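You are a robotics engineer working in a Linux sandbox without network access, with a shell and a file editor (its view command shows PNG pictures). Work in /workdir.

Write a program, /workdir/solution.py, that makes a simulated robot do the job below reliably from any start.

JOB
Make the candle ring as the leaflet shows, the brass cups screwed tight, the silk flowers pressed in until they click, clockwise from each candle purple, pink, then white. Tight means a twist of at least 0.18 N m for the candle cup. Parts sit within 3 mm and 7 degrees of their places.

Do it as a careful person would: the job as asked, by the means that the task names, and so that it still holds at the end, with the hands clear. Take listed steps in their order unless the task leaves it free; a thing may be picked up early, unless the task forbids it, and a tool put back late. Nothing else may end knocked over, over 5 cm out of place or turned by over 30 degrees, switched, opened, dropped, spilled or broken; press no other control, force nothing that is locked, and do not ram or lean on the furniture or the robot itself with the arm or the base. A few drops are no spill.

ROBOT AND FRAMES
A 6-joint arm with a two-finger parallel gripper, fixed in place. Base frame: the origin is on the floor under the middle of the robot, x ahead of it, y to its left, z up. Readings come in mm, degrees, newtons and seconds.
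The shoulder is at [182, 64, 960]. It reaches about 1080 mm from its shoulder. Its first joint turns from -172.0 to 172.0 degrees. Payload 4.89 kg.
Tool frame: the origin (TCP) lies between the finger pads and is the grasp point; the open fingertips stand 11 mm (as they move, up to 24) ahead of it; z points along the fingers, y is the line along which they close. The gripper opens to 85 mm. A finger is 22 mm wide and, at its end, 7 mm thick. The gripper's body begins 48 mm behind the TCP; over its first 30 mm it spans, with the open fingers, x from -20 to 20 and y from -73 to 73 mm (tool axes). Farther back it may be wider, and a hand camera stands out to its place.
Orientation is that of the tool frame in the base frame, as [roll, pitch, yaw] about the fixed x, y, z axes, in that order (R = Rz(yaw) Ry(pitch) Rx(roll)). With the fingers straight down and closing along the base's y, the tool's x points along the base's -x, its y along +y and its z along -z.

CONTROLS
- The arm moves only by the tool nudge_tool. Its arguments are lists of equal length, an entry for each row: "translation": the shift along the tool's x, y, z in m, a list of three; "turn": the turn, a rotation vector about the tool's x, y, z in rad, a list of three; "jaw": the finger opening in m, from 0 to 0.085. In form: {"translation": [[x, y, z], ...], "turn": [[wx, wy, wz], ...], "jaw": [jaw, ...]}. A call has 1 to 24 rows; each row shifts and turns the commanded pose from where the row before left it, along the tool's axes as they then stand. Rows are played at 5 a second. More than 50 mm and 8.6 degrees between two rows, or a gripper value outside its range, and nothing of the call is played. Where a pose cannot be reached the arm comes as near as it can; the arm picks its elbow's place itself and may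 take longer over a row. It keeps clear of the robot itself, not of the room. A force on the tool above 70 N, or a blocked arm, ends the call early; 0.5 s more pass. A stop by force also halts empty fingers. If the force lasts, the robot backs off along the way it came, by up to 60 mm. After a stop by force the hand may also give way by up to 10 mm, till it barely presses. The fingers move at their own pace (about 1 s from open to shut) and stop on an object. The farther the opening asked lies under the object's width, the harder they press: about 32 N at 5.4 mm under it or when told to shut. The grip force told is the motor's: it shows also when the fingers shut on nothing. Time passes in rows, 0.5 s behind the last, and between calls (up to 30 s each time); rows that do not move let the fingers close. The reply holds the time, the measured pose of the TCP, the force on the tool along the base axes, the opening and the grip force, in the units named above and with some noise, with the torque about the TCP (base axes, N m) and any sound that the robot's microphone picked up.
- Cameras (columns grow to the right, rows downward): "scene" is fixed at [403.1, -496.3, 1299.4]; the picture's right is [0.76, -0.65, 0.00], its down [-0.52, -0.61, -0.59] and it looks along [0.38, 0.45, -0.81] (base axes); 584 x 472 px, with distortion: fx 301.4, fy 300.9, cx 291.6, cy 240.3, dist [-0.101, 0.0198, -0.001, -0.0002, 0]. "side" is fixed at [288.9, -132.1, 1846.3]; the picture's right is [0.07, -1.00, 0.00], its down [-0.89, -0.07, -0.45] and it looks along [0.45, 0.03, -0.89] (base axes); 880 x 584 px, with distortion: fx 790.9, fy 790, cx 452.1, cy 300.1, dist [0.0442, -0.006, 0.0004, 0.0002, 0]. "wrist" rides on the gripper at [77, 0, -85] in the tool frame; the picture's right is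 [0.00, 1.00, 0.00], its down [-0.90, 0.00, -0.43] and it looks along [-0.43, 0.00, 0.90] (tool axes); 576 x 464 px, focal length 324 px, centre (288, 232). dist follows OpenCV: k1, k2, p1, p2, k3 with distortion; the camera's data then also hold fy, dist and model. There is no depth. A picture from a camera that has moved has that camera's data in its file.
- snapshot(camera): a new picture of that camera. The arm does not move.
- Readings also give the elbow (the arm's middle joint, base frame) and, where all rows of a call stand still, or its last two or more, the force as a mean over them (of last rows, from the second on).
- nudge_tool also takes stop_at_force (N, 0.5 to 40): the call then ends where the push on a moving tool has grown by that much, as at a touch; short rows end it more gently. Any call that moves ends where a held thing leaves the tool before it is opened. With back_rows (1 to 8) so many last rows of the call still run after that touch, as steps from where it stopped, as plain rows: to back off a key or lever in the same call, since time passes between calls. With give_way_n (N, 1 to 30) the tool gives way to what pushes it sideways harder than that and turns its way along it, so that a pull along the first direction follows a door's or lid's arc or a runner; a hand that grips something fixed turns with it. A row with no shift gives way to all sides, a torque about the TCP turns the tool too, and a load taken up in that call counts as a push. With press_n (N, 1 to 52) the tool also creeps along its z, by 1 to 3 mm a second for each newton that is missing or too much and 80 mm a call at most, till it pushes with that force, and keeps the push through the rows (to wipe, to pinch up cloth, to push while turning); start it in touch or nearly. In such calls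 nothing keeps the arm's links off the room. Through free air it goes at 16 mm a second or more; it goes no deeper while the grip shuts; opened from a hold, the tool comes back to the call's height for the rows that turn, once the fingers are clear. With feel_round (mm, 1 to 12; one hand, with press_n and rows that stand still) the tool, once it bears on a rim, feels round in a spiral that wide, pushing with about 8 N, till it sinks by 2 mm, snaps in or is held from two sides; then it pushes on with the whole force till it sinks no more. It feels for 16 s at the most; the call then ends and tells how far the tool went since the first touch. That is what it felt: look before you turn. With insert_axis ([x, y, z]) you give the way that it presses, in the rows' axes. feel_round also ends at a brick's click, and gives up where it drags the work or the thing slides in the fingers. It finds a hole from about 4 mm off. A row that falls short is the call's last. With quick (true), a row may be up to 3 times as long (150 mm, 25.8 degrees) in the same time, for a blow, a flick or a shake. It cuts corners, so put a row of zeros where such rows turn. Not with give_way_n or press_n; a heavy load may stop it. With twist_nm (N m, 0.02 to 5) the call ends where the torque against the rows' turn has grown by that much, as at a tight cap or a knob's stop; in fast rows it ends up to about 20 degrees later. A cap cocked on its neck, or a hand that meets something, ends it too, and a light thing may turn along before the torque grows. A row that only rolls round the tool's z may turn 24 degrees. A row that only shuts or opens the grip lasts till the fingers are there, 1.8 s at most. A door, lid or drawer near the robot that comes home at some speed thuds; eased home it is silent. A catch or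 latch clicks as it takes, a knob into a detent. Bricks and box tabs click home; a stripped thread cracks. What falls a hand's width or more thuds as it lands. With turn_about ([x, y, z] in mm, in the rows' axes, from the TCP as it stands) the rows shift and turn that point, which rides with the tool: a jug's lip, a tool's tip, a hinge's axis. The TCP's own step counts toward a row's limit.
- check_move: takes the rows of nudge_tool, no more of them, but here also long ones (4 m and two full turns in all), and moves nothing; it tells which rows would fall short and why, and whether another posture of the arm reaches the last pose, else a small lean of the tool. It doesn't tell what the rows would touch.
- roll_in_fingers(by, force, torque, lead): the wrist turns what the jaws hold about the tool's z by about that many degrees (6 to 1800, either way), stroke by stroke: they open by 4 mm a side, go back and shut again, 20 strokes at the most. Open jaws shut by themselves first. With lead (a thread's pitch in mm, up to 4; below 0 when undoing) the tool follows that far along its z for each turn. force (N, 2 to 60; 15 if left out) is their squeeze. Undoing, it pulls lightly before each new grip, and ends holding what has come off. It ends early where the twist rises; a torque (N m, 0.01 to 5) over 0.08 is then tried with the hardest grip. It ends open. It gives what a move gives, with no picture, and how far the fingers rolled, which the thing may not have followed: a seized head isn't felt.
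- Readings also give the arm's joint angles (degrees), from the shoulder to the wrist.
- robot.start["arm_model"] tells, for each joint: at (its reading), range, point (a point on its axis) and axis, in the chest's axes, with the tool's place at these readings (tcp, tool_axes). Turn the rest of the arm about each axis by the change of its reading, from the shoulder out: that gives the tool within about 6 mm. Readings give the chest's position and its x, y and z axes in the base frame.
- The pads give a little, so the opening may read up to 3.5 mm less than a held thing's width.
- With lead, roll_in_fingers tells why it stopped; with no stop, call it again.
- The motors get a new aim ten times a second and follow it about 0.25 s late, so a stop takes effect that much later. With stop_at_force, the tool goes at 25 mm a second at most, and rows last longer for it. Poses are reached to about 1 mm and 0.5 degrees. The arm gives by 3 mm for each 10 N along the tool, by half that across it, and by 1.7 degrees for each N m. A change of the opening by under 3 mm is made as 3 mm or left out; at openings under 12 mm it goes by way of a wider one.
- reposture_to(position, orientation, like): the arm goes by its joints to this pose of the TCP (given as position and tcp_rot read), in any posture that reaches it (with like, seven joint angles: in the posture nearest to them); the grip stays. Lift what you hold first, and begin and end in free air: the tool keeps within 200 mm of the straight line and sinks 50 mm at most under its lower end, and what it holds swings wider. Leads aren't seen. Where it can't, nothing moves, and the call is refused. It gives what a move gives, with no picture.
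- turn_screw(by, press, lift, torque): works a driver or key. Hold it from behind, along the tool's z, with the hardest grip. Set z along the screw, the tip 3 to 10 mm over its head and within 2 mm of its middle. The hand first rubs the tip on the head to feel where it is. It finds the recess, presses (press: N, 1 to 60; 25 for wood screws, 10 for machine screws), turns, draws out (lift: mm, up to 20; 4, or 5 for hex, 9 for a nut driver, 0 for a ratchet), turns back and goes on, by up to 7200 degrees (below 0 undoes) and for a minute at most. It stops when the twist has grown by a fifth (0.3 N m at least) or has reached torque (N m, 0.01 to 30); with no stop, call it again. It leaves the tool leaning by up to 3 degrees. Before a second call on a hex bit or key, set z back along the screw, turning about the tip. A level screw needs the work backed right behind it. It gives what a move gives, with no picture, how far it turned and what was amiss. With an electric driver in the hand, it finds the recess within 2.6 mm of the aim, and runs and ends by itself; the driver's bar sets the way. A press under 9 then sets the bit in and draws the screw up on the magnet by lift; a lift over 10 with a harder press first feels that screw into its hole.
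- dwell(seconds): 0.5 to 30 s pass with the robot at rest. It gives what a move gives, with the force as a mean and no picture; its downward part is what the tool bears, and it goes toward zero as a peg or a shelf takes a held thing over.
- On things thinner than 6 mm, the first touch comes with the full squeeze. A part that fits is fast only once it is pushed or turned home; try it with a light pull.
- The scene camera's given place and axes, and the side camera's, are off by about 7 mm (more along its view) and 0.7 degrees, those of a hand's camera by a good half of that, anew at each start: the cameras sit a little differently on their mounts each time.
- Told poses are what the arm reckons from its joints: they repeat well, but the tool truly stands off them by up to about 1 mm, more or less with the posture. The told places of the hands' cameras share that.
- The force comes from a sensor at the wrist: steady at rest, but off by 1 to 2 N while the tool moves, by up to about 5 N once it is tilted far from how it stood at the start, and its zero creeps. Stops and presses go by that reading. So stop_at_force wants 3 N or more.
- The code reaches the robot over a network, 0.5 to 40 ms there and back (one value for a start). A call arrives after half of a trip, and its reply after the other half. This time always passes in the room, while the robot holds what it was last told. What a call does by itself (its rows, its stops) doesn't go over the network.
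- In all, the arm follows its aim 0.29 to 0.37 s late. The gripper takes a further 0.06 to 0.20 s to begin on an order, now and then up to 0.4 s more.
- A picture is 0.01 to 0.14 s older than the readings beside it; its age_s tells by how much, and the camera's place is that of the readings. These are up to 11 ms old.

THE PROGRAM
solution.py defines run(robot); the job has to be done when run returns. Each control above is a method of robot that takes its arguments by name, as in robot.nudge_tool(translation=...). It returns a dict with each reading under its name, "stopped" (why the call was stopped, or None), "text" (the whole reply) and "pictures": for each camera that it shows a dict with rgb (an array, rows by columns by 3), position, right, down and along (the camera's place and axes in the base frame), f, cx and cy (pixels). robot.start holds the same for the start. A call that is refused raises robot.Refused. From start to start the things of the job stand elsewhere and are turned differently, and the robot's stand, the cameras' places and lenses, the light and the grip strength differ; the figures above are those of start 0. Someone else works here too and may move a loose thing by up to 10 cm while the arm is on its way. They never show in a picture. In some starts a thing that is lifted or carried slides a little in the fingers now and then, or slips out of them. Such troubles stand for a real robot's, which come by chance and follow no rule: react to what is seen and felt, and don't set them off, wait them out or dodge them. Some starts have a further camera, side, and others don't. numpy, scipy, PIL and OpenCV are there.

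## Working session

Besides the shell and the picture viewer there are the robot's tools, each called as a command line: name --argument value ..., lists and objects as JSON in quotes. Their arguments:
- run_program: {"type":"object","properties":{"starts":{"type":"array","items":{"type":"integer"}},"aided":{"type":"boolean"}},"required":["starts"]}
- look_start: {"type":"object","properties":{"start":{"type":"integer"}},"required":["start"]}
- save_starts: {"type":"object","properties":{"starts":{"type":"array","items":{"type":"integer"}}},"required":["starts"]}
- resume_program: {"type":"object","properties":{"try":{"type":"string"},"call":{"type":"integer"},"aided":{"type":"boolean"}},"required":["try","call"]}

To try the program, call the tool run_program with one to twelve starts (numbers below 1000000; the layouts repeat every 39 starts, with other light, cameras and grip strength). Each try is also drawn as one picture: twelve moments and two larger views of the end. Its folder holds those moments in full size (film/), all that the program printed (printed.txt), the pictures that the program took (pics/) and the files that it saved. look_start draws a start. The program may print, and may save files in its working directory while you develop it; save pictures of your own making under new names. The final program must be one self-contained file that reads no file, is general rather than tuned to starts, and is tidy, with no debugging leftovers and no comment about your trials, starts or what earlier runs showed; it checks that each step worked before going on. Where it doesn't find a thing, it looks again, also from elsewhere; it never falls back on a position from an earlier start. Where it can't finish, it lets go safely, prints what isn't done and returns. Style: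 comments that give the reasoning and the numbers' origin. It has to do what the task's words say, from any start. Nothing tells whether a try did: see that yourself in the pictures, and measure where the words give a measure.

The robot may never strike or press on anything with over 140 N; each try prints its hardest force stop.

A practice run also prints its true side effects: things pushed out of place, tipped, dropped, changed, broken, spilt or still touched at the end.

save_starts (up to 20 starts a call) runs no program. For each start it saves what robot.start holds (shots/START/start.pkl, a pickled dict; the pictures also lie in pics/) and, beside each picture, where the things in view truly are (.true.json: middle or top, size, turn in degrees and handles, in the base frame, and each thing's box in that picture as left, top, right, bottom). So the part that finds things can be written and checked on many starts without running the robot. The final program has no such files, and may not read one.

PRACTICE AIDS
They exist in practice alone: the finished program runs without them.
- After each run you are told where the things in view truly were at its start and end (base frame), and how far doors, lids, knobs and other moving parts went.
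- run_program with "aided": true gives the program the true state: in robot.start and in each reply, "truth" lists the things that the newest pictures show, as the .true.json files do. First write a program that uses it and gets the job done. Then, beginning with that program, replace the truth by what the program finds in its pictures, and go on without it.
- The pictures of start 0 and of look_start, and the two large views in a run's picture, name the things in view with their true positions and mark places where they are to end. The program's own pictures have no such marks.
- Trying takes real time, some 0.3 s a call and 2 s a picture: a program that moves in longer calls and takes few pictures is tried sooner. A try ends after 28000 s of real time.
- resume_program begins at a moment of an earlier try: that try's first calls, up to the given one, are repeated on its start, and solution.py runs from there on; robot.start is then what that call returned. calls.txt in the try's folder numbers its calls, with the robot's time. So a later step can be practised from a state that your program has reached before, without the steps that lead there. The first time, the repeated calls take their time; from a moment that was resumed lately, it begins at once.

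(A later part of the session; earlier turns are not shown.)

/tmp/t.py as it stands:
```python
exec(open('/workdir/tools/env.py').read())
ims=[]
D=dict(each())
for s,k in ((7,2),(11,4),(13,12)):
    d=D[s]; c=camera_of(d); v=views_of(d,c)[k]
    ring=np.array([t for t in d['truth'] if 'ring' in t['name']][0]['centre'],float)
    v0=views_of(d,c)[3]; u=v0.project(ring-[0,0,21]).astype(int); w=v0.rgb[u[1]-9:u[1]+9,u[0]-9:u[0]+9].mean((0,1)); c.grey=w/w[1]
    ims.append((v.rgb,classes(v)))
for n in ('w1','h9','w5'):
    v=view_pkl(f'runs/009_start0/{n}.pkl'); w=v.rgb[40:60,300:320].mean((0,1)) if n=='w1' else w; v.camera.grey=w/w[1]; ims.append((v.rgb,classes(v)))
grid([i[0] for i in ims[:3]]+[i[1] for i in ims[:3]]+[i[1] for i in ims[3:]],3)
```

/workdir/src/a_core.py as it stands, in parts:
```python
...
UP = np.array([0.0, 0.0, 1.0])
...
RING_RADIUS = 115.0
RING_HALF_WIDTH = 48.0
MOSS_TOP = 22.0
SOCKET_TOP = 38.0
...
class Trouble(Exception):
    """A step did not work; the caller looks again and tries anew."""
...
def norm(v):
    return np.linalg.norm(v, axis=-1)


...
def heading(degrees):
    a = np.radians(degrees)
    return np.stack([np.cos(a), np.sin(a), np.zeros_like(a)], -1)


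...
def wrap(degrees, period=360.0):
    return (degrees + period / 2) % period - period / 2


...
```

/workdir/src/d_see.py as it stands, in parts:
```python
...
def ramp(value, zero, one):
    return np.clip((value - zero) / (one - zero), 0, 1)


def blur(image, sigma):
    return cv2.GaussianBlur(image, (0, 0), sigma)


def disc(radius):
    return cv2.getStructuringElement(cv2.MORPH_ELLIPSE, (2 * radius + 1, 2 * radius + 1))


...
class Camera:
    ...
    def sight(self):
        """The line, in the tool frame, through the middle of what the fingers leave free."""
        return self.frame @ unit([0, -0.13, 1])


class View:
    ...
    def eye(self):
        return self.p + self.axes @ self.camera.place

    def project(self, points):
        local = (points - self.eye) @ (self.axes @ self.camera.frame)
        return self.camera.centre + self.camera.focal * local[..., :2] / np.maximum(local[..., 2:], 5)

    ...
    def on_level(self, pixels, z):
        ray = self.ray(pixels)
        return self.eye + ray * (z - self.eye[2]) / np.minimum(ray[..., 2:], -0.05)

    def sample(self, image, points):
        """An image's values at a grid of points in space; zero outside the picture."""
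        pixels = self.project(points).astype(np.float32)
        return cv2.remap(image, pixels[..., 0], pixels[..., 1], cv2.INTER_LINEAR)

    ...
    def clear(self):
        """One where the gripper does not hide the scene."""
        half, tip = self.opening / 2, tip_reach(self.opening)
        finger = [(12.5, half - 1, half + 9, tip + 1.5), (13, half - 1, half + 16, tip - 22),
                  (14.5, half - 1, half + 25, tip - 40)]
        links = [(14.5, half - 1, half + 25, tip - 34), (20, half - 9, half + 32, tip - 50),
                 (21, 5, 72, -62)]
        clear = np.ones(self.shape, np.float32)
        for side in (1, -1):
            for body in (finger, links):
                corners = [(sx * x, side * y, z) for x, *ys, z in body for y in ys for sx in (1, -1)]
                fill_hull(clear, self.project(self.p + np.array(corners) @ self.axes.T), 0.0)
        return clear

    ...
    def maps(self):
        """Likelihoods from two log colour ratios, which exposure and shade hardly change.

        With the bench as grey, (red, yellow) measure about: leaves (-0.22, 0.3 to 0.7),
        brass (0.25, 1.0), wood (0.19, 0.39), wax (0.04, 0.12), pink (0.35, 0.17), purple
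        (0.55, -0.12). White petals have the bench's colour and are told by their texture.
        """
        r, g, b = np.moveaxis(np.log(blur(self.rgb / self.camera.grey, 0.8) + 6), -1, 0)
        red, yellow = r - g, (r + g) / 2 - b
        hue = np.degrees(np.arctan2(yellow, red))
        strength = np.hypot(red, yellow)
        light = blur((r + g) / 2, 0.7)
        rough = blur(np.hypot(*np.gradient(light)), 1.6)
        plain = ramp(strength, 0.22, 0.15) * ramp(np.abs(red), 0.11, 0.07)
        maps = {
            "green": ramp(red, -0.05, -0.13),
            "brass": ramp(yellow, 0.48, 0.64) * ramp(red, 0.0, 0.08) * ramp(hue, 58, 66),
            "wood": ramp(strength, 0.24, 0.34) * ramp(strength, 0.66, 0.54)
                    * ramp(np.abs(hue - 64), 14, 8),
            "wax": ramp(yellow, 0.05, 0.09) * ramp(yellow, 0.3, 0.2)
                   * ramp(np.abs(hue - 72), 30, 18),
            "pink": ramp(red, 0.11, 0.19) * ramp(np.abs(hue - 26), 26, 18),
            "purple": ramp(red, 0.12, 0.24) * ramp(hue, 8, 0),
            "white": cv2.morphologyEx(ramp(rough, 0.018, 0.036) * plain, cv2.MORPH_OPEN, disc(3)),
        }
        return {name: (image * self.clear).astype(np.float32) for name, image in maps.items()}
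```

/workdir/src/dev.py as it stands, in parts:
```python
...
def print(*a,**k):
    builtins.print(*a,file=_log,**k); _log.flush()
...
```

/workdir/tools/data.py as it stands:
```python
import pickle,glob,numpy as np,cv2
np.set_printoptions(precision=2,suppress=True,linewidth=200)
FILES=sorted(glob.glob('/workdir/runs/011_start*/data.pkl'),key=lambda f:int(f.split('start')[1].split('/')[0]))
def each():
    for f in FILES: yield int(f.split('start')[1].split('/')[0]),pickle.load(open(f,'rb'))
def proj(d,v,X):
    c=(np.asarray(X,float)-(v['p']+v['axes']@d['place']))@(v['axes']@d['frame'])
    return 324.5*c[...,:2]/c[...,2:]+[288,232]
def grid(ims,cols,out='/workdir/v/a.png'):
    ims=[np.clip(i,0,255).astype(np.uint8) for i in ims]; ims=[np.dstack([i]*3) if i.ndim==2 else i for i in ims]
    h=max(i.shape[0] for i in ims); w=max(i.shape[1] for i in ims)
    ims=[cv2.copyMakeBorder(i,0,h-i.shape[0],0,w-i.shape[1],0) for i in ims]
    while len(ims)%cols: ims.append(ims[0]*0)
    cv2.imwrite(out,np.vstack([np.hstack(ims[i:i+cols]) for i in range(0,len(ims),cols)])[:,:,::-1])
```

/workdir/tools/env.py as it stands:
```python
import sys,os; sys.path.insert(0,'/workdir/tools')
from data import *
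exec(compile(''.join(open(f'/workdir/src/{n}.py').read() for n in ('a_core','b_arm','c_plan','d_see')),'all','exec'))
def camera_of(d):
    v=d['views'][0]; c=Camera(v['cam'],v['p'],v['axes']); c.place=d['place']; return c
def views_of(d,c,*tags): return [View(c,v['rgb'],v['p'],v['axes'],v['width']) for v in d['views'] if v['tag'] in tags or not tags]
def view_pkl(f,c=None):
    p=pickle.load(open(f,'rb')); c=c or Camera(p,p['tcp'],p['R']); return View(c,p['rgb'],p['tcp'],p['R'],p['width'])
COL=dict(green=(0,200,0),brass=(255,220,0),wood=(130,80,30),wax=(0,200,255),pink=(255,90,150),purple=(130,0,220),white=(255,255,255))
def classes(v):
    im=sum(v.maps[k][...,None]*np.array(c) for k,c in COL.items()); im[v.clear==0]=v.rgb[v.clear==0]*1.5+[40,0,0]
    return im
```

View /workdir/v/a.png

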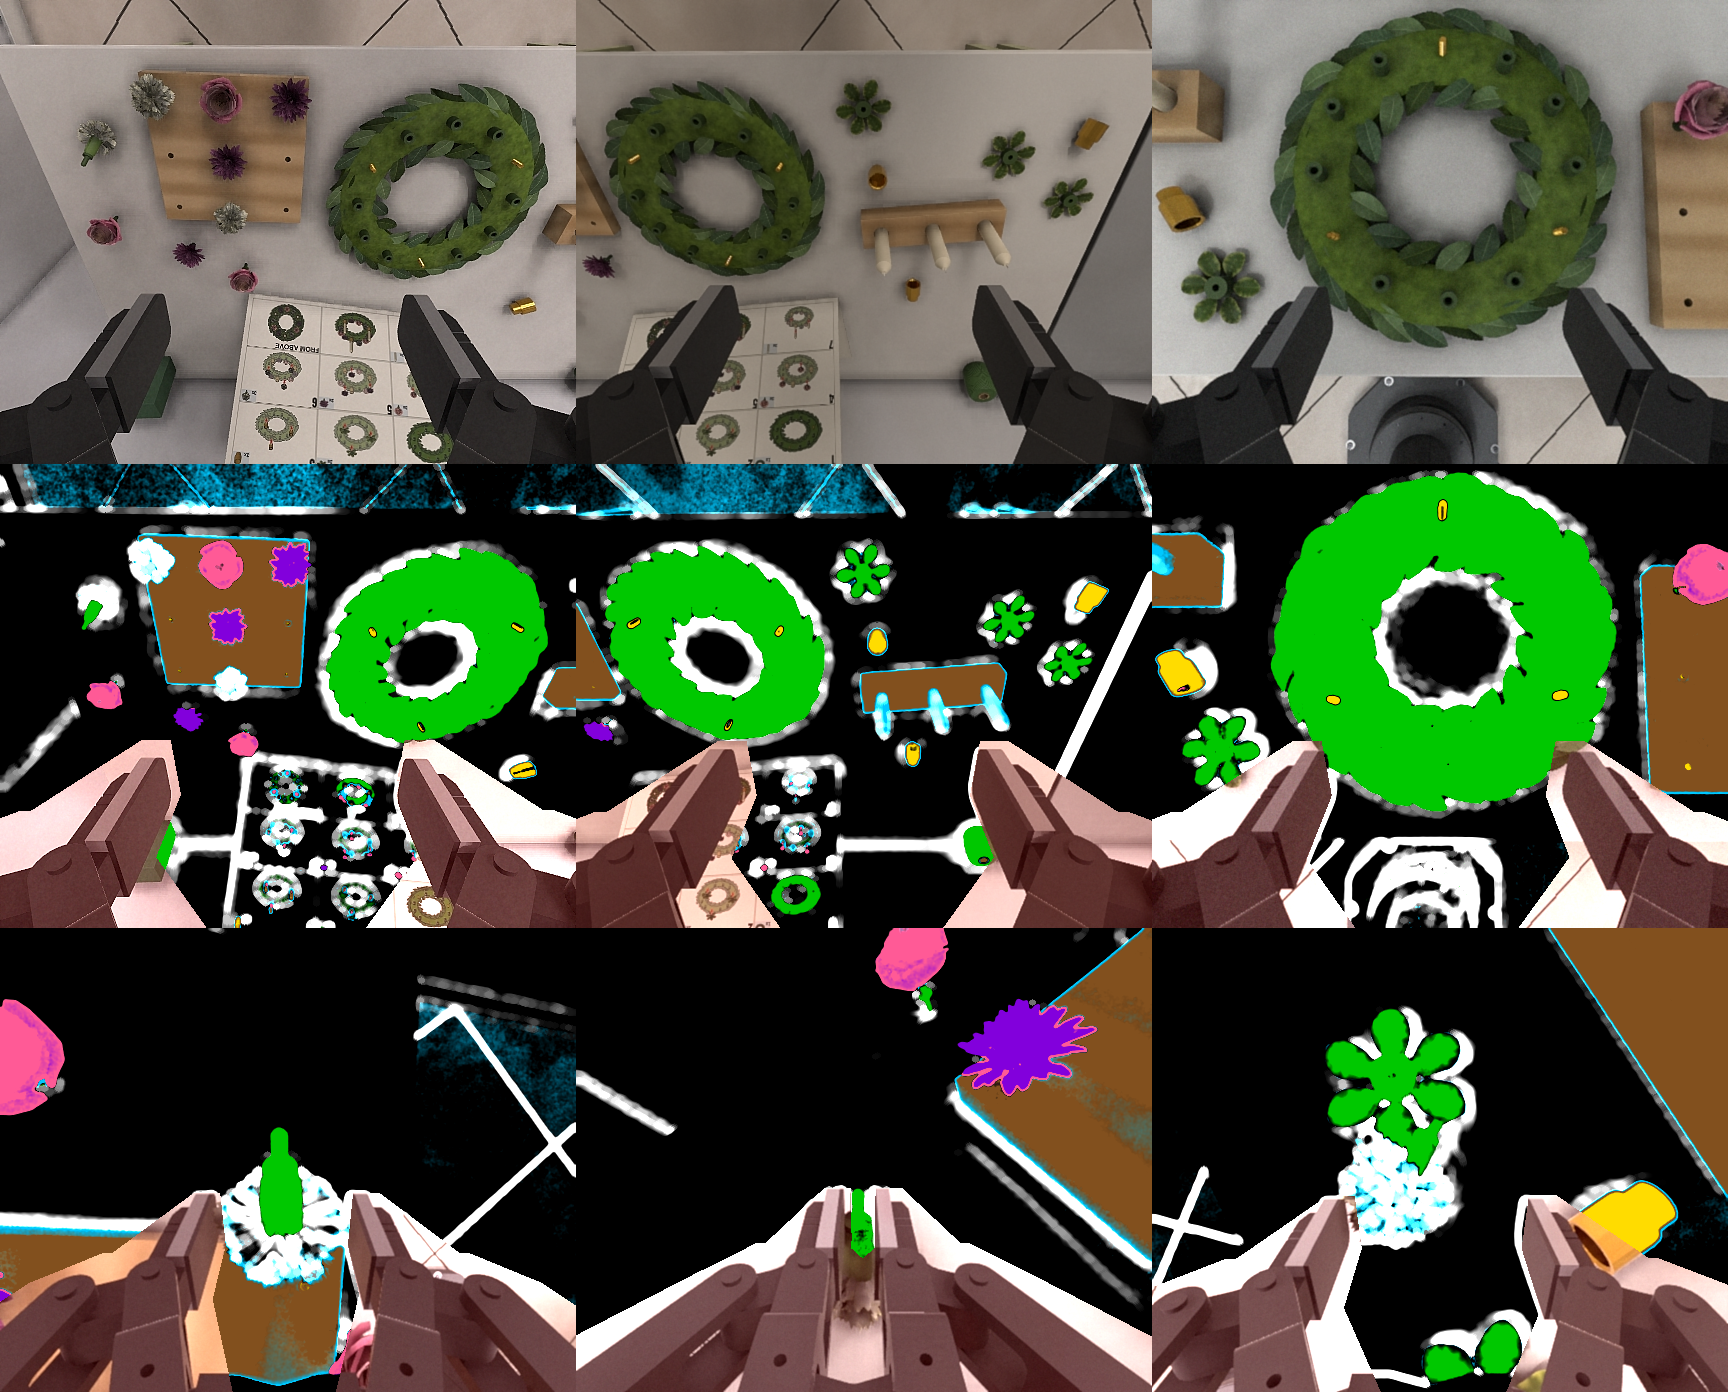

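```bash
cd /workdir && python - <<'EOF'
s=open('src/d_see.py').read()
a=s.index('        finger = [(12.5'); b=s.index('        clear = np.ones')
s=s[:a]+'''        finger = [(11.8, half - 0.5, half + 8, tip + 1), (12, half - 0.5, half + 14, tip - 20),
                  (14, half - 0.5, half + 20, tip - 38)]
        links = [(15, half - 0.5, half + 20, tip - 32), (20, half - 1, half + 27, tip - 50),
                 (20, half - 6, 66, -58)]
'''+s[b:]
a=s.index('        light = blur('); b=s.index('        plain =')
s=s[:a]+'''        # Petals show both ridges and creases, which a shadow or an edge does not.
        light = (r + g) / 2
        ridges, creases = (blur(cv2.morphologyEx(light, kind, disc(4)), 2.5)
                           for kind in (cv2.MORPH_TOPHAT, cv2.MORPH_BLACKHAT))
        rough = np.minimum(ridges, creases)
'''+s[b:]
s=s.replace("ramp(rough, 0.018, 0.036) * plain, cv2.MORPH_OPEN, disc(3))","ramp(rough, 0.022, 0.044) * plain, cv2.MORPH_OPEN, disc(2))")
open('src/d_see.py','w').write(s)
EOF
python /tmp/t.py && python - <<'EOF'
import cv2
im=cv2.imread('/workdir/v/a.png'); cv2.imwrite('/workdir/v/a.png',im[464:])
EOF
```

```text
(no output)
```

View /workdir/v/a.png

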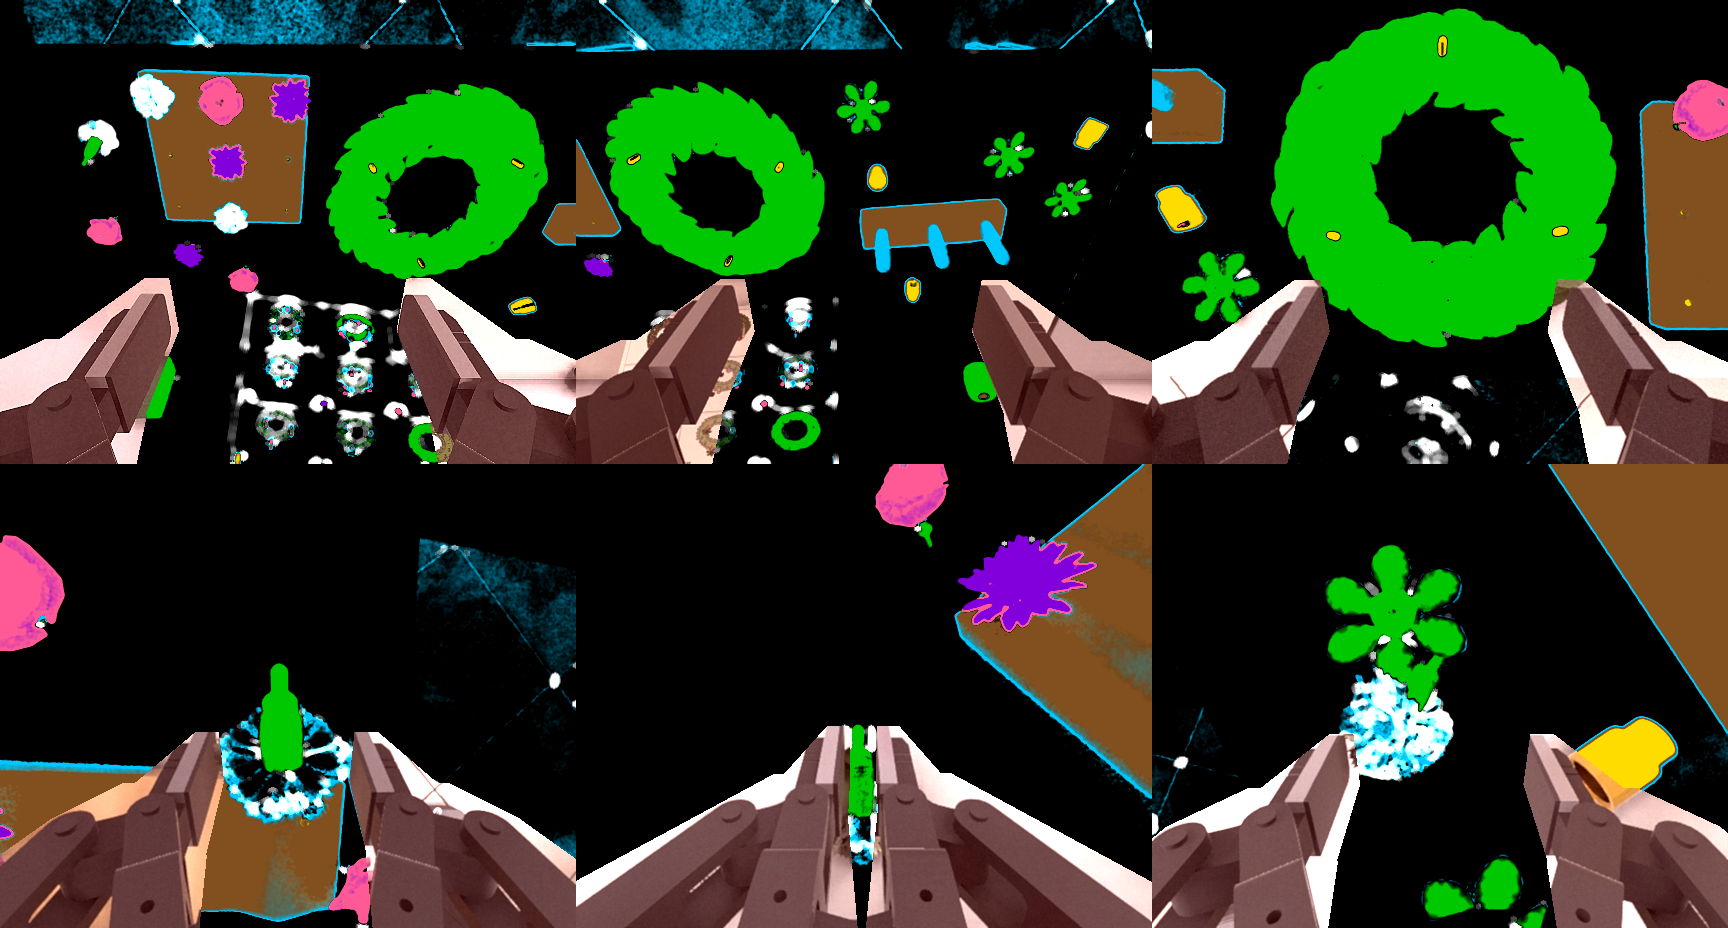

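```bash
cd /workdir && cat >> src/d_see.py <<'EOF'


def level_grid(centre, half, step):
    """A level square grid of points about a centre; rows run along x, columns along y."""
    half = np.broadcast_to(half, 2)
    x, y = (np.arange(-h, h + step / 2, step) for h in half)
    return centre + np.stack(np.broadcast_arrays(x[:, None], y[None, :], 0.0), -1)


def dark_dot(view, guess, within, radius=3.3):
    """The middle of a dark round hole in a level face near a guess, or None."""
    step = 0.3
    grid = level_grid(guess, within + 3 * radius, step)
    if view.sample(view.clear, level_grid(guess, 2 * radius, radius)).min() < 0.9:
        return None
    light = view.sample(view.rgb[..., 1].astype(np.float32), grid)
    around = blur(light, radius / step)
    depth = (around - blur(light, 0.5 * radius / step)) / (around + 3)
    depth[norm(grid - guess) > within] = 0
    peak = np.unravel_index(depth.argmax(), depth.shape)
    if depth[peak] < 0.1 or norm(grid[peak] - guess) > within - step:
        return None
    return grid[peak]


def triangulate(eyes, rays):
    """The point nearest to some lines of sight."""
    across = np.eye(3) - rays[:, :, None] * rays[:, None, :]
    return np.linalg.solve(across.sum(0), np.einsum("nij,nj->i", across, eyes))


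# -------------------------------------------------------------------- ring

def spot_ring(view):
    """The ring's middle on the bench, roughly, from its outline's size; None if not seen whole."""
    green = cv2.morphologyEx((view.maps["green"] > 0.5).astype(np.uint8), cv2.MORPH_OPEN, disc(4))
    outlines, family = cv2.findContours(green, cv2.RETR_CCOMP, cv2.CHAIN_APPROX_NONE)
    holes = [k for k in range(len(outlines)) if family[0, k, 3] >= 0]
    if not holes:
        return None
    hole = max(holes, key=lambda k: cv2.contourArea(outlines[k]))
    # Lay both edges on a level 1 m under the camera; the known size then gives the true one.
    inner, outer = (view.on_level(outlines[k][:, 0], view.eye[2] - 1000)
                    for k in (hole, family[0, hole, 3]))
    middle = inner.mean(0)
    inner, outer = (np.median(norm(edge - middle)) for edge in (inner, outer))
    if not 0.28 < inner / outer < 0.5 or outer < 170:
        return None
    return view.eye + (middle - view.eye) * (RING_RADIUS + RING_HALF_WIDTH) / outer - 10 * UP


class Ring:
    """The ring's pose, and what has been fitted to its twelve places, counted clockwise."""

    DOT = SOCKET_TOP - 1.0    # the height at which a socket's hole looks darkest

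    def __init__(self, centre):
        self.centre, self.yaw = np.array(centre, float), 0.0
        self.fitted = {place: [] for place in range(12)}

    def place(self, number, height=0.0):
        return self.centre + RING_RADIUS * heading(self.yaw - 30.0 * number) + height * UP

    def open_sockets(self):
        return [k for k in range(12) if k % 4 and not self.fitted[k]]

    def find(self, view):
        """Coarse pose from one picture: the green band gives the middle, brass the studs."""
        grid = level_grid(self.centre + 12 * UP, 330, 2.0)
        seen = view.sample(view.clear, grid)
        green = view.sample(view.maps["green"], grid) - 0.5 * seen
        out = norm(level_grid(np.zeros(3), 180, 2.0)) - RING_RADIUS
        band = np.where(np.abs(out) < RING_HALF_WIDTH, 1.0, -1.0 * (out < RING_HALF_WIDTH + 14))
        match = cv2.filter2D(green, -1, band.astype(np.float32), borderType=cv2.BORDER_CONSTANT)
        peak = np.unravel_index(match.argmax(), match.shape)
        if match[peak] < 0.15 * np.abs(band).sum():
            raise Trouble("the ring is not in sight")
        self.centre[:2] = grid[peak][:2]
        yaws = self.yaw + np.arange(-60, 60, 0.5)
        brass = np.zeros(len(yaws))
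        for stud in (0, 4, 8):
            height = 52.0 if "cup" in self.fitted[stud] else 36.0
            rings = (RING_RADIUS + np.arange(-9, 10, 1.5))[:, None, None] * heading(yaws - 30 * stud)
            row = view.sample(view.maps["brass"], self.centre + height * UP + rings).mean(0)
            brass += np.sqrt(ndimage.gaussian_filter1d(row, 4))
        if brass.max() < 0.3:
            raise Trouble("the ring's studs are not in sight")
        self.yaw = yaws[brass.argmax()]

    def dots(self, view, within):
        found = {k: dark_dot(view, self.place(k, self.DOT), within) for k in self.open_sockets()}
        return {k: dot for k, dot in found.items() if dot is not None}

    def shift_onto(self, marks):
        """Move the pose onto measured places; returns those that agree with it."""
        before = np.r_[self.centre[:2], self.yaw]

        def misses(pose):
            self.centre[:2], self.yaw = pose[:2], pose[2]
            off = [(self.place(k) - mark)[:2] for k, mark in marks.items()]
            return np.r_[np.ravel(off), 0.3 * (pose[2] - before[2])]

        off = misses(least_squares(misses, before, loss="soft_l1", f_scale=0.4).x)
        return [k for k, miss in zip(marks, off[:-1].reshape(-1, 2)) if norm(miss) < 1.5]


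def calibrate(camera, ring, views):
    """Fit the camera's mount and the ring's pose to the socket holes seen from all sides."""
    sightings = []
    for view in views:
        ring.find(view)
        for within in (7.0, 3.0):
            dots = ring.dots(view, within)
            good = ring.shift_onto(dots) if len(dots) > 3 else []
        sightings += [(view, k, view.project(dots[k])) for k in good]
    if len(sightings) < 5 * len(views):
        raise Trouble("too few of the ring's sockets were seen")
    place, frame = camera.place, camera.frame

    def misses(x):
        camera.place = place + x[:3]
        camera.frame = frame @ Rotation.from_rotvec(x[3:6], degrees=True).as_matrix()
        ring.centre[:2], ring.yaw = x[6:8], x[8]
        off = [view.project(ring.place(k, ring.DOT)) - pixel for view, k, pixel in sightings]
        # Holes are read to 0.3 px; the mount is told to some 4 mm and 0.4 degrees.
        return np.r_[np.ravel(off) / 0.3, x[:3] / 4, x[3:6] / 0.4]

    fit = least_squares(misses, np.r_[np.zeros(6), ring.centre[:2], ring.yaw], loss="soft_l1")
    if np.median(np.abs(misses(fit.x))) > 3:
        raise Trouble("the camera's pictures of the ring do not agree")
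    return fit
EOF
cat > /tmp/t.py <<'EOF'
exec(open('/workdir/tools/env.py').read())
import time
for s,d in each():
    c=camera_of(d); T=[t for t in d['truth'] if 'ring' in t['name']][0]; ring=np.array(T['centre'],float)-[0,0,21]
    t0=time.time()
    e=[spot_ring(v) for v in views_of(d,c,'first','near')]
    print(s,'spot',[None if x is None else (x-ring).round().tolist() for x in e])
    for DOT in (37,):
        c=camera_of(d); Ring.DOT=DOT
        r=Ring(np.r_[e[0][:2],740]); V=views_of(d,c,'ring')
        fit=calibrate(c,r,V); n=len(fit.fun)-6
        print('   ',fit.x[:6],r.centre-ring,round(wrap(r.yaw-T['yaw']-90,120),2),n//2,'rms px',(np.sqrt(np.mean(fit.fun[:n]**2))*.3).round(2),(np.sqrt(np.diag(np.linalg.inv(fit.jac.T@fit.jac))))[:8],round(time.time()-t0,1))
EOF
python /tmp/t.py
```

```text
2 spot [[1.0, -8.0, -31.0], None, [9.0, 3.0, -19.0], [3.0, -8.0, -22.0], [-1.0, -19.0, -27.0], None]
    [-1.08 -4.71  1.68 -0.46 -0.12 -0.18] [-1.26 -0.25  0.  ] -0.57 30 rms px 0.27 [0.72 0.63 0.29 0.14 0.14 0.31 0.07 0.06] 0.7
7 spot [[21.0, -14.0, -37.0], None, [9.0, -9.0, -15.0], [3.0, -18.0, -24.0], [1.0, -21.0, -26.0], None]
    [ 2.03  0.52  2.13 -0.15  0.15  0.3 ] [-0.92  0.53  0.  ] -0.65 33 rms px 0.33 [0.62 0.61 0.25 0.12 0.13 0.21 0.06 0.06] 0.7
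11 spot [[13.0, -25.0, -44.0], None, [9.0, 1.0, -29.0], [3.0, -16.0, -25.0], [1.0, -25.0, -30.0], None]
    [-3.02  2.83  1.22 -0.07 -0.04 -0.35] [-1.96 -0.21  0.  ] 1.04 31 rms px 0.25 [0.69 0.6  0.25 0.14 0.14 0.35 0.07 0.06] 0.6
13 spot [[6.0, -11.0, -24.0], None, [13.0, 1.0, -25.0], [4.0, -11.0, -15.0], [2.0, -19.0, -20.0], None]
    [-1.62 -3.15  0.83 -0.07  0.06 -0.45] [-1.93 -0.23  0.  ] 0.52 33 rms px 0.27 [0.63 0.56 0.23 0.12 0.12 0.33 0.06 0.07] 0.6
19 spot [[15.0, -16.0, -30.0], None, [18.0, -4.0, -26.0], [11.0, -15.0, -16.0], [10.0, -21.0, -16.0], None]
    [ 4.51 -3.64 -0.52 -0.02  0.5   0.25] [-1.07  0.19  0.  ] 0.14 36 rms px 0.24 [0.59 0.56 0.22 0.11 0.13 0.32 0.06 0.06] 0.6
23 spot [[11.0, -18.0, -38.0], None, [2.0, -11.0, -9.0], [1.0, -12.0, -13.0], [-1.0, -24.0, -28.0], None]
    [-3.28 -0.08  0.05 -0.32  0.   -0.24] [ 0.06 -1.57  0.  ] 0.54 33 rms px 0.22 [0.58 0.61 0.22 0.11 0.14 0.33 0.06 0.06] 0.6
25 spot [[6.0, -16.0, -21.0], None, [10.0, -5.0, -8.0], [5.0, -13.0, -10.0], [3.0, -22.0, -16.0], None]Traceback (most recent call last):
  File "/tmp/t.py", line 11, in <module>
    fit=calibrate(c,r,V); n=len(fit.fun)-6
  File "all", line 760, in calibrate
Trouble: too few of the ring's sockets were seen
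```

```bash
cd /workdir && sed -i 's|(RING_RADIUS + RING_HALF_WIDTH) / outer - 10 \* UP|(RING_RADIUS + RING_HALF_WIDTH) / outer - 12 * UP|' src/d_see.py && sed -i 's/^RING_HALF_WIDTH = 48.0/RING_HALF_WIDTH = 42.0/' src/a_core.py && cat > /tmp/t2.py <<'EOF'
exec(open('/workdir/tools/env.py').read())
for s,d in each():
    c=camera_of(d); T=[t for t in d['truth'] if 'ring' in t['name']][0]; ring=np.array(T['centre'],float)-[0,0,21]
    print(s,spot_ring(views_of(d,c,'first')[0])-ring)
    r=Ring(ring+[10,10,0])
    for v in views_of(d,c,'ring'):
        r.find(v); y=r.yaw; c0=r.centre-ring; dots=r.dots(v,7); g=r.shift_onto(dots); d2=r.dots(v,3); g2=r.shift_onto(d2)
        if len(g2)<8: print('    ',c0,round(wrap(y-T['yaw']-90,120),1),len(dots),len(g),len(d2),len(g2),r.centre-ring,[(r.place(k)-x)[:2].round(1).tolist() for k,x in d2.items() if k not in g2])
EOF
python /tmp/t2.py
```

```text
2 [ -6.57  -4.52 -11.21]
     [ 7.05 -5.2   0.  ] -0.7 9 6 9 6 [ 2.06 -5.7   0.  ] [[-1.6, 0.9], [-1.0, 1.2], [-1.3, -0.9]]
7 [  5.21 -15.43 -16.94]
11 [  0.26 -18.1  -24.51]
     [6.12 0.71 0.  ] 0.7 9 6 9 7 [1.52 2.26 0.  ] [[-1.3, 0.8], [-0.7, 1.7]]
13 [-3.27 -8.56 -4.39]
19 [  2.57 -15.32 -10.79]
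23 [ -4.44 -13.57 -18.17]
     [ 9.76 -2.56  0.  ] -0.2 9 8 9 7 [ 4.85 -1.63  0.  ] [[-1.0, 1.2], [-1.9, 0.0]]
25 [-3.89 -9.85 -1.97]
     [8. 2. 0.] -1.5 2 2 6 2 [0.33 0.   0.  ] [[1.1, 1.1], [2.1, 0.1], [0.0, -2.0], [-0.7, -2.1]]
     [0.33 6.   0.  ] -0.0 5 4 8 4 [-1.39  0.82  0.  ] [[-0.2, 1.6], [1.6, 1.3], [1.9, 0.1], [1.6, -0.5]]
     [ 2.61 -1.18  0.  ] -0.4 9 2 9 3 [-1.92 -0.6   0.  ] [[-1.8, 0.6], [-0.9, 1.2], [0.3, 1.6], [1.5, -0.2], [-0.5, -1.5], [-1.4, -1.2]]
     [ 0.08 -6.6   0.  ] -1.0 6 5 8 2 [-0.6  -0.93  0.  ] [[-1.5, 0.2], [1.5, 0.5], [1.9, -0.1], [1.7, -0.7], [-0.3, -1.9], [-1.0, -1.3]]
28 [ 0.58 -3.91 -8.62]
     [2. 4. 0.] 0.0 6 0 3 3 [-3.07  0.88  0.  ] []
     [-3.07  0.88  0.  ] -0.1 8 0 3 2 [-5.7  -3.27  0.  ] [[-1.6, 0.2]]
     [ 2.3  -3.27  0.  ] 0.0 9 0 6 3 [-1.41 -1.03  0.  ] [[-2.8, -0.2], [0.0, 3.6], [1.0, 2.8]]
     [ 2.59 -1.03  0.  ] -0.0 9 0 4 2 [-1.15  1.68  0.  ] [[-0.3, -2.1], [-0.3, 2.4]]
34 [ -4.71 -17.45 -13.44]
37 [ 3.14 -7.92  6.01]
     [12.  2.  0.] -0.5 1 1 4 3 [5.43 0.96 0.  ] [[-0.2, -2.9]]
     [ 1.43 10.96  0.  ] 0.6 4 3 9 4 [-2.09  4.78  0.  ] [[1.6, 0.0], [1.4, -0.6], [0.1, -1.8], [-0.8, -1.4], [-1.3, -0.9]]
     [  2.51 -11.1    0.  ] -1.0 4 4 7 5 [ 0.15 -4.95  0.  ] [[-2.0, 0.1], [-1.3, 1.2]]
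```

```bash
cd /workdir && python - <<'EOF'
s=open('src/d_see.py').read()
a=s.index('def dark_dot('); b=s.index('def triangulate(')
s=s[:a]+'''def hollowness(view, grid, radius):
    """How much darker than its surround a round spot is, at each point of a level grid."""
    cells = radius / norm(grid[0, 1] - grid[0, 0])
    light = view.sample(view.rgb[..., 1].astype(np.float32), grid)
    around = blur(light, cells)
    in_sight = blur(view.sample(view.clear, grid), cells) > 0.97
    return (around - blur(light, cells / 2)) / (around + 3) * in_sight


def dark_dot(view, guess, within, radius=3.3):
    """The middle of a dark round hole in a level face near a guess, or None."""
    grid = level_grid(guess, within + 3 * radius, 0.25)
    depth = hollowness(view, grid, radius)
    peak = np.unravel_index(np.argmax(depth * (norm(grid - guess) < within)), depth.shape)
    round_it = depth[peak[0] - 2:peak[0] + 3, peak[1] - 2:peak[1] + 3]
    if depth[peak] < 0.1 or round_it.max() > depth[peak] or round_it.min() <= 0:
        return None
    return grid[peak]


'''+s[b:]
a=s.index('        self.centre[:2] = grid[peak][:2]'); b=s.index('    def dots(')
s=s[:a]+'''        self.centre[:2] = grid[peak][:2]

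        # Then try all turns and shifts of up to 16 mm for brass on the studs and open holes.
        def evidence(place):
            if place % 4:
                dots = hollowness(view, level_grid(self.centre + self.DOT * UP, 140, 1.0), 3.3)
                return blur(cv2.dilate(np.clip(dots, 0, 0.25), disc(1)), 1.0) * 4
            height, size = (54.0, 9.0) if "cup" in self.fitted[place] else (37.0, 3.0)
            grid = level_grid(self.centre + height * UP, 140, 1.0)
            return 2 * blur(view.sample(view.maps["brass"], grid), size)

        sockets = evidence(1)
        marks = {k: sockets if k % 4 else evidence(k) for k in [0, 4, 8] + self.open_sockets()}
        yaws = self.yaw + np.arange(-60, 60, 0.5)
        votes = np.zeros((len(yaws), 33, 33))
        for place, image in marks.items():
            corners = (RING_RADIUS * heading(yaws - 30 * place)[:, :2] + 124).round().astype(int)
            votes += [image[i:i + 33, j:j + 33] for i, j in corners]
        best = np.unravel_index(votes.argmax(), votes.shape)
        if votes[best] < 1.5:
            raise Trouble("the ring's studs are not in sight")
        self.yaw = yaws[best[0]]
        self.centre[:2] += np.array(best[1:]) - 16.0

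'''+s[b:]
a=s.index('        for within in (7.0, 3.0)'); b=s.index('    if len(sightings)')
s=s[:a]+'''        sightings += [(view, k, view.project(dot)) for k, dot in ring.dots(view, 5.5).items()]
'''+s[b:]
open('src/d_see.py','w').write(s)
EOF
python /tmp/t.py | grep -v spot
```

```text
    [-1.1  -5.19  1.73 -0.46 -0.04 -0.14] [-1.24 -0.23  0.  ] -0.57 33 rms px 0.23 [0.6  0.59 0.21 0.12 0.13 0.28 0.06 0.06] 0.8
    [ 2.65  0.38  2.4  -0.29  0.18  0.33] [-0.9   0.53  0.  ] -0.66 33 rms px 0.32 [0.62 0.67 0.25 0.12 0.13 0.22 0.06 0.06] 0.7
    [-2.54  3.57  1.52 -0.18 -0.24 -0.08] [-1.97 -0.21  0.  ] 0.74 33 rms px 0.26 [0.64 0.6  0.23 0.13 0.12 0.28 0.07 0.06] 0.7
    [-1.34 -3.19  0.89 -0.13  0.06 -0.43] [-1.93 -0.23  0.  ] 0.52 33 rms px 0.24 [0.61 0.55 0.22 0.12 0.12 0.33 0.06 0.07] 0.7
    [ 4.55 -3.66 -0.48 -0.04  0.53  0.14] [-1.08  0.17  0.  ] 0.25 36 rms px 0.22 [0.6  0.55 0.22 0.12 0.13 0.3  0.05 0.06] 0.8
    [-2.98 -0.1   0.14 -0.38 -0.   -0.21] [ 0.06 -1.54  0.  ] 0.52 34 rms px 0.2 [0.55 0.55 0.2  0.11 0.13 0.32 0.06 0.05] 0.7
    [-0.13 -0.11  3.81 -0.05 -0.09  0.04] [-1.2  -0.04  0.  ] -0.53 33 rms px 0.21 [0.55 0.53 0.2  0.11 0.11 0.26 0.06 0.06] 0.7
    [ 0.06 -0.72 -6.9   0.08 -0.29 -0.44] [-1.82  0.4   0.  ] 0.3 35 rms px 0.23 [0.64 0.52 0.22 0.12 0.12 0.34 0.06 0.06] 0.7
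    [ 1.16 -0.1   0.47 -0.44  0.   -0.03] [-1.38 -1.12  0.  ] 0.29 33 rms px 0.27 [0.64 0.61 0.24 0.13 0.13 0.27 0.06 0.06] 1.2
    [ 1.49 -0.71  2.91  0.46 -0.11 -0.06] [-0.81  0.22  0.  ] -0.06 35 rms px 0.22 [0.59 0.49 0.21 0.12 0.11 0.27 0.05 0.06] 1.0
```

```bash
cd /workdir && cat > /tmp/t2.py <<'EOF'
exec(open('/workdir/tools/env.py').read())
Z=[]
for s,d in each():
    T=[t for t in d['truth'] if 'ring' in t['name']][0]; ring=np.array(T['centre'],float)-[0,0,21]
    cost=[]; zs=np.arange(-6,7,2.)
    for dz in zs:
        c=camera_of(d); r=Ring(ring+[0,0,dz]); fit=calibrate(c,r,views_of(d,c,'ring')+views_of(d,c,'near')[2:3]); cost.append(fit.cost/len(fit.fun)*70)
    p=np.polyfit(zs,cost,2); Z.append(-p[1]/2/p[0]); print(s,np.array(cost),Z[-1].round(2))
print(np.median(Z))
EOF
python /tmp/t2.py
```

```text
2 [97.38 67.37 37.47 18.59 19.18 45.59 76.13] 0.6
7 [106.47  76.81  47.15  27.78  27.06  50.14  79.67] 0.77
11 [107.63  75.76  44.6   18.48  17.13  37.37  65.43] 1.14
13 [82.69 55.9  31.14 15.46 28.2  54.45 88.78] -0.06
19 [75.28 46.47 20.07 16.16 30.73 60.92 88.42] -0.39
23 [73.4  43.94 17.5  13.72 33.47 64.45 94.84] -0.57
25 [87.82 57.39 26.58 12.96 30.01 56.05 87.94] -0.01
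28 [96.09 67.48 37.83 16.46 12.9  35.33 57.23] 1.13
34 [98.48 69.86 39.43 20.61 18.74 41.91 72.67] 0.77
37 [127.88  58.25  30.33  15.35  22.86  50.02  81.45] 0.59
0.5987981558445161
```

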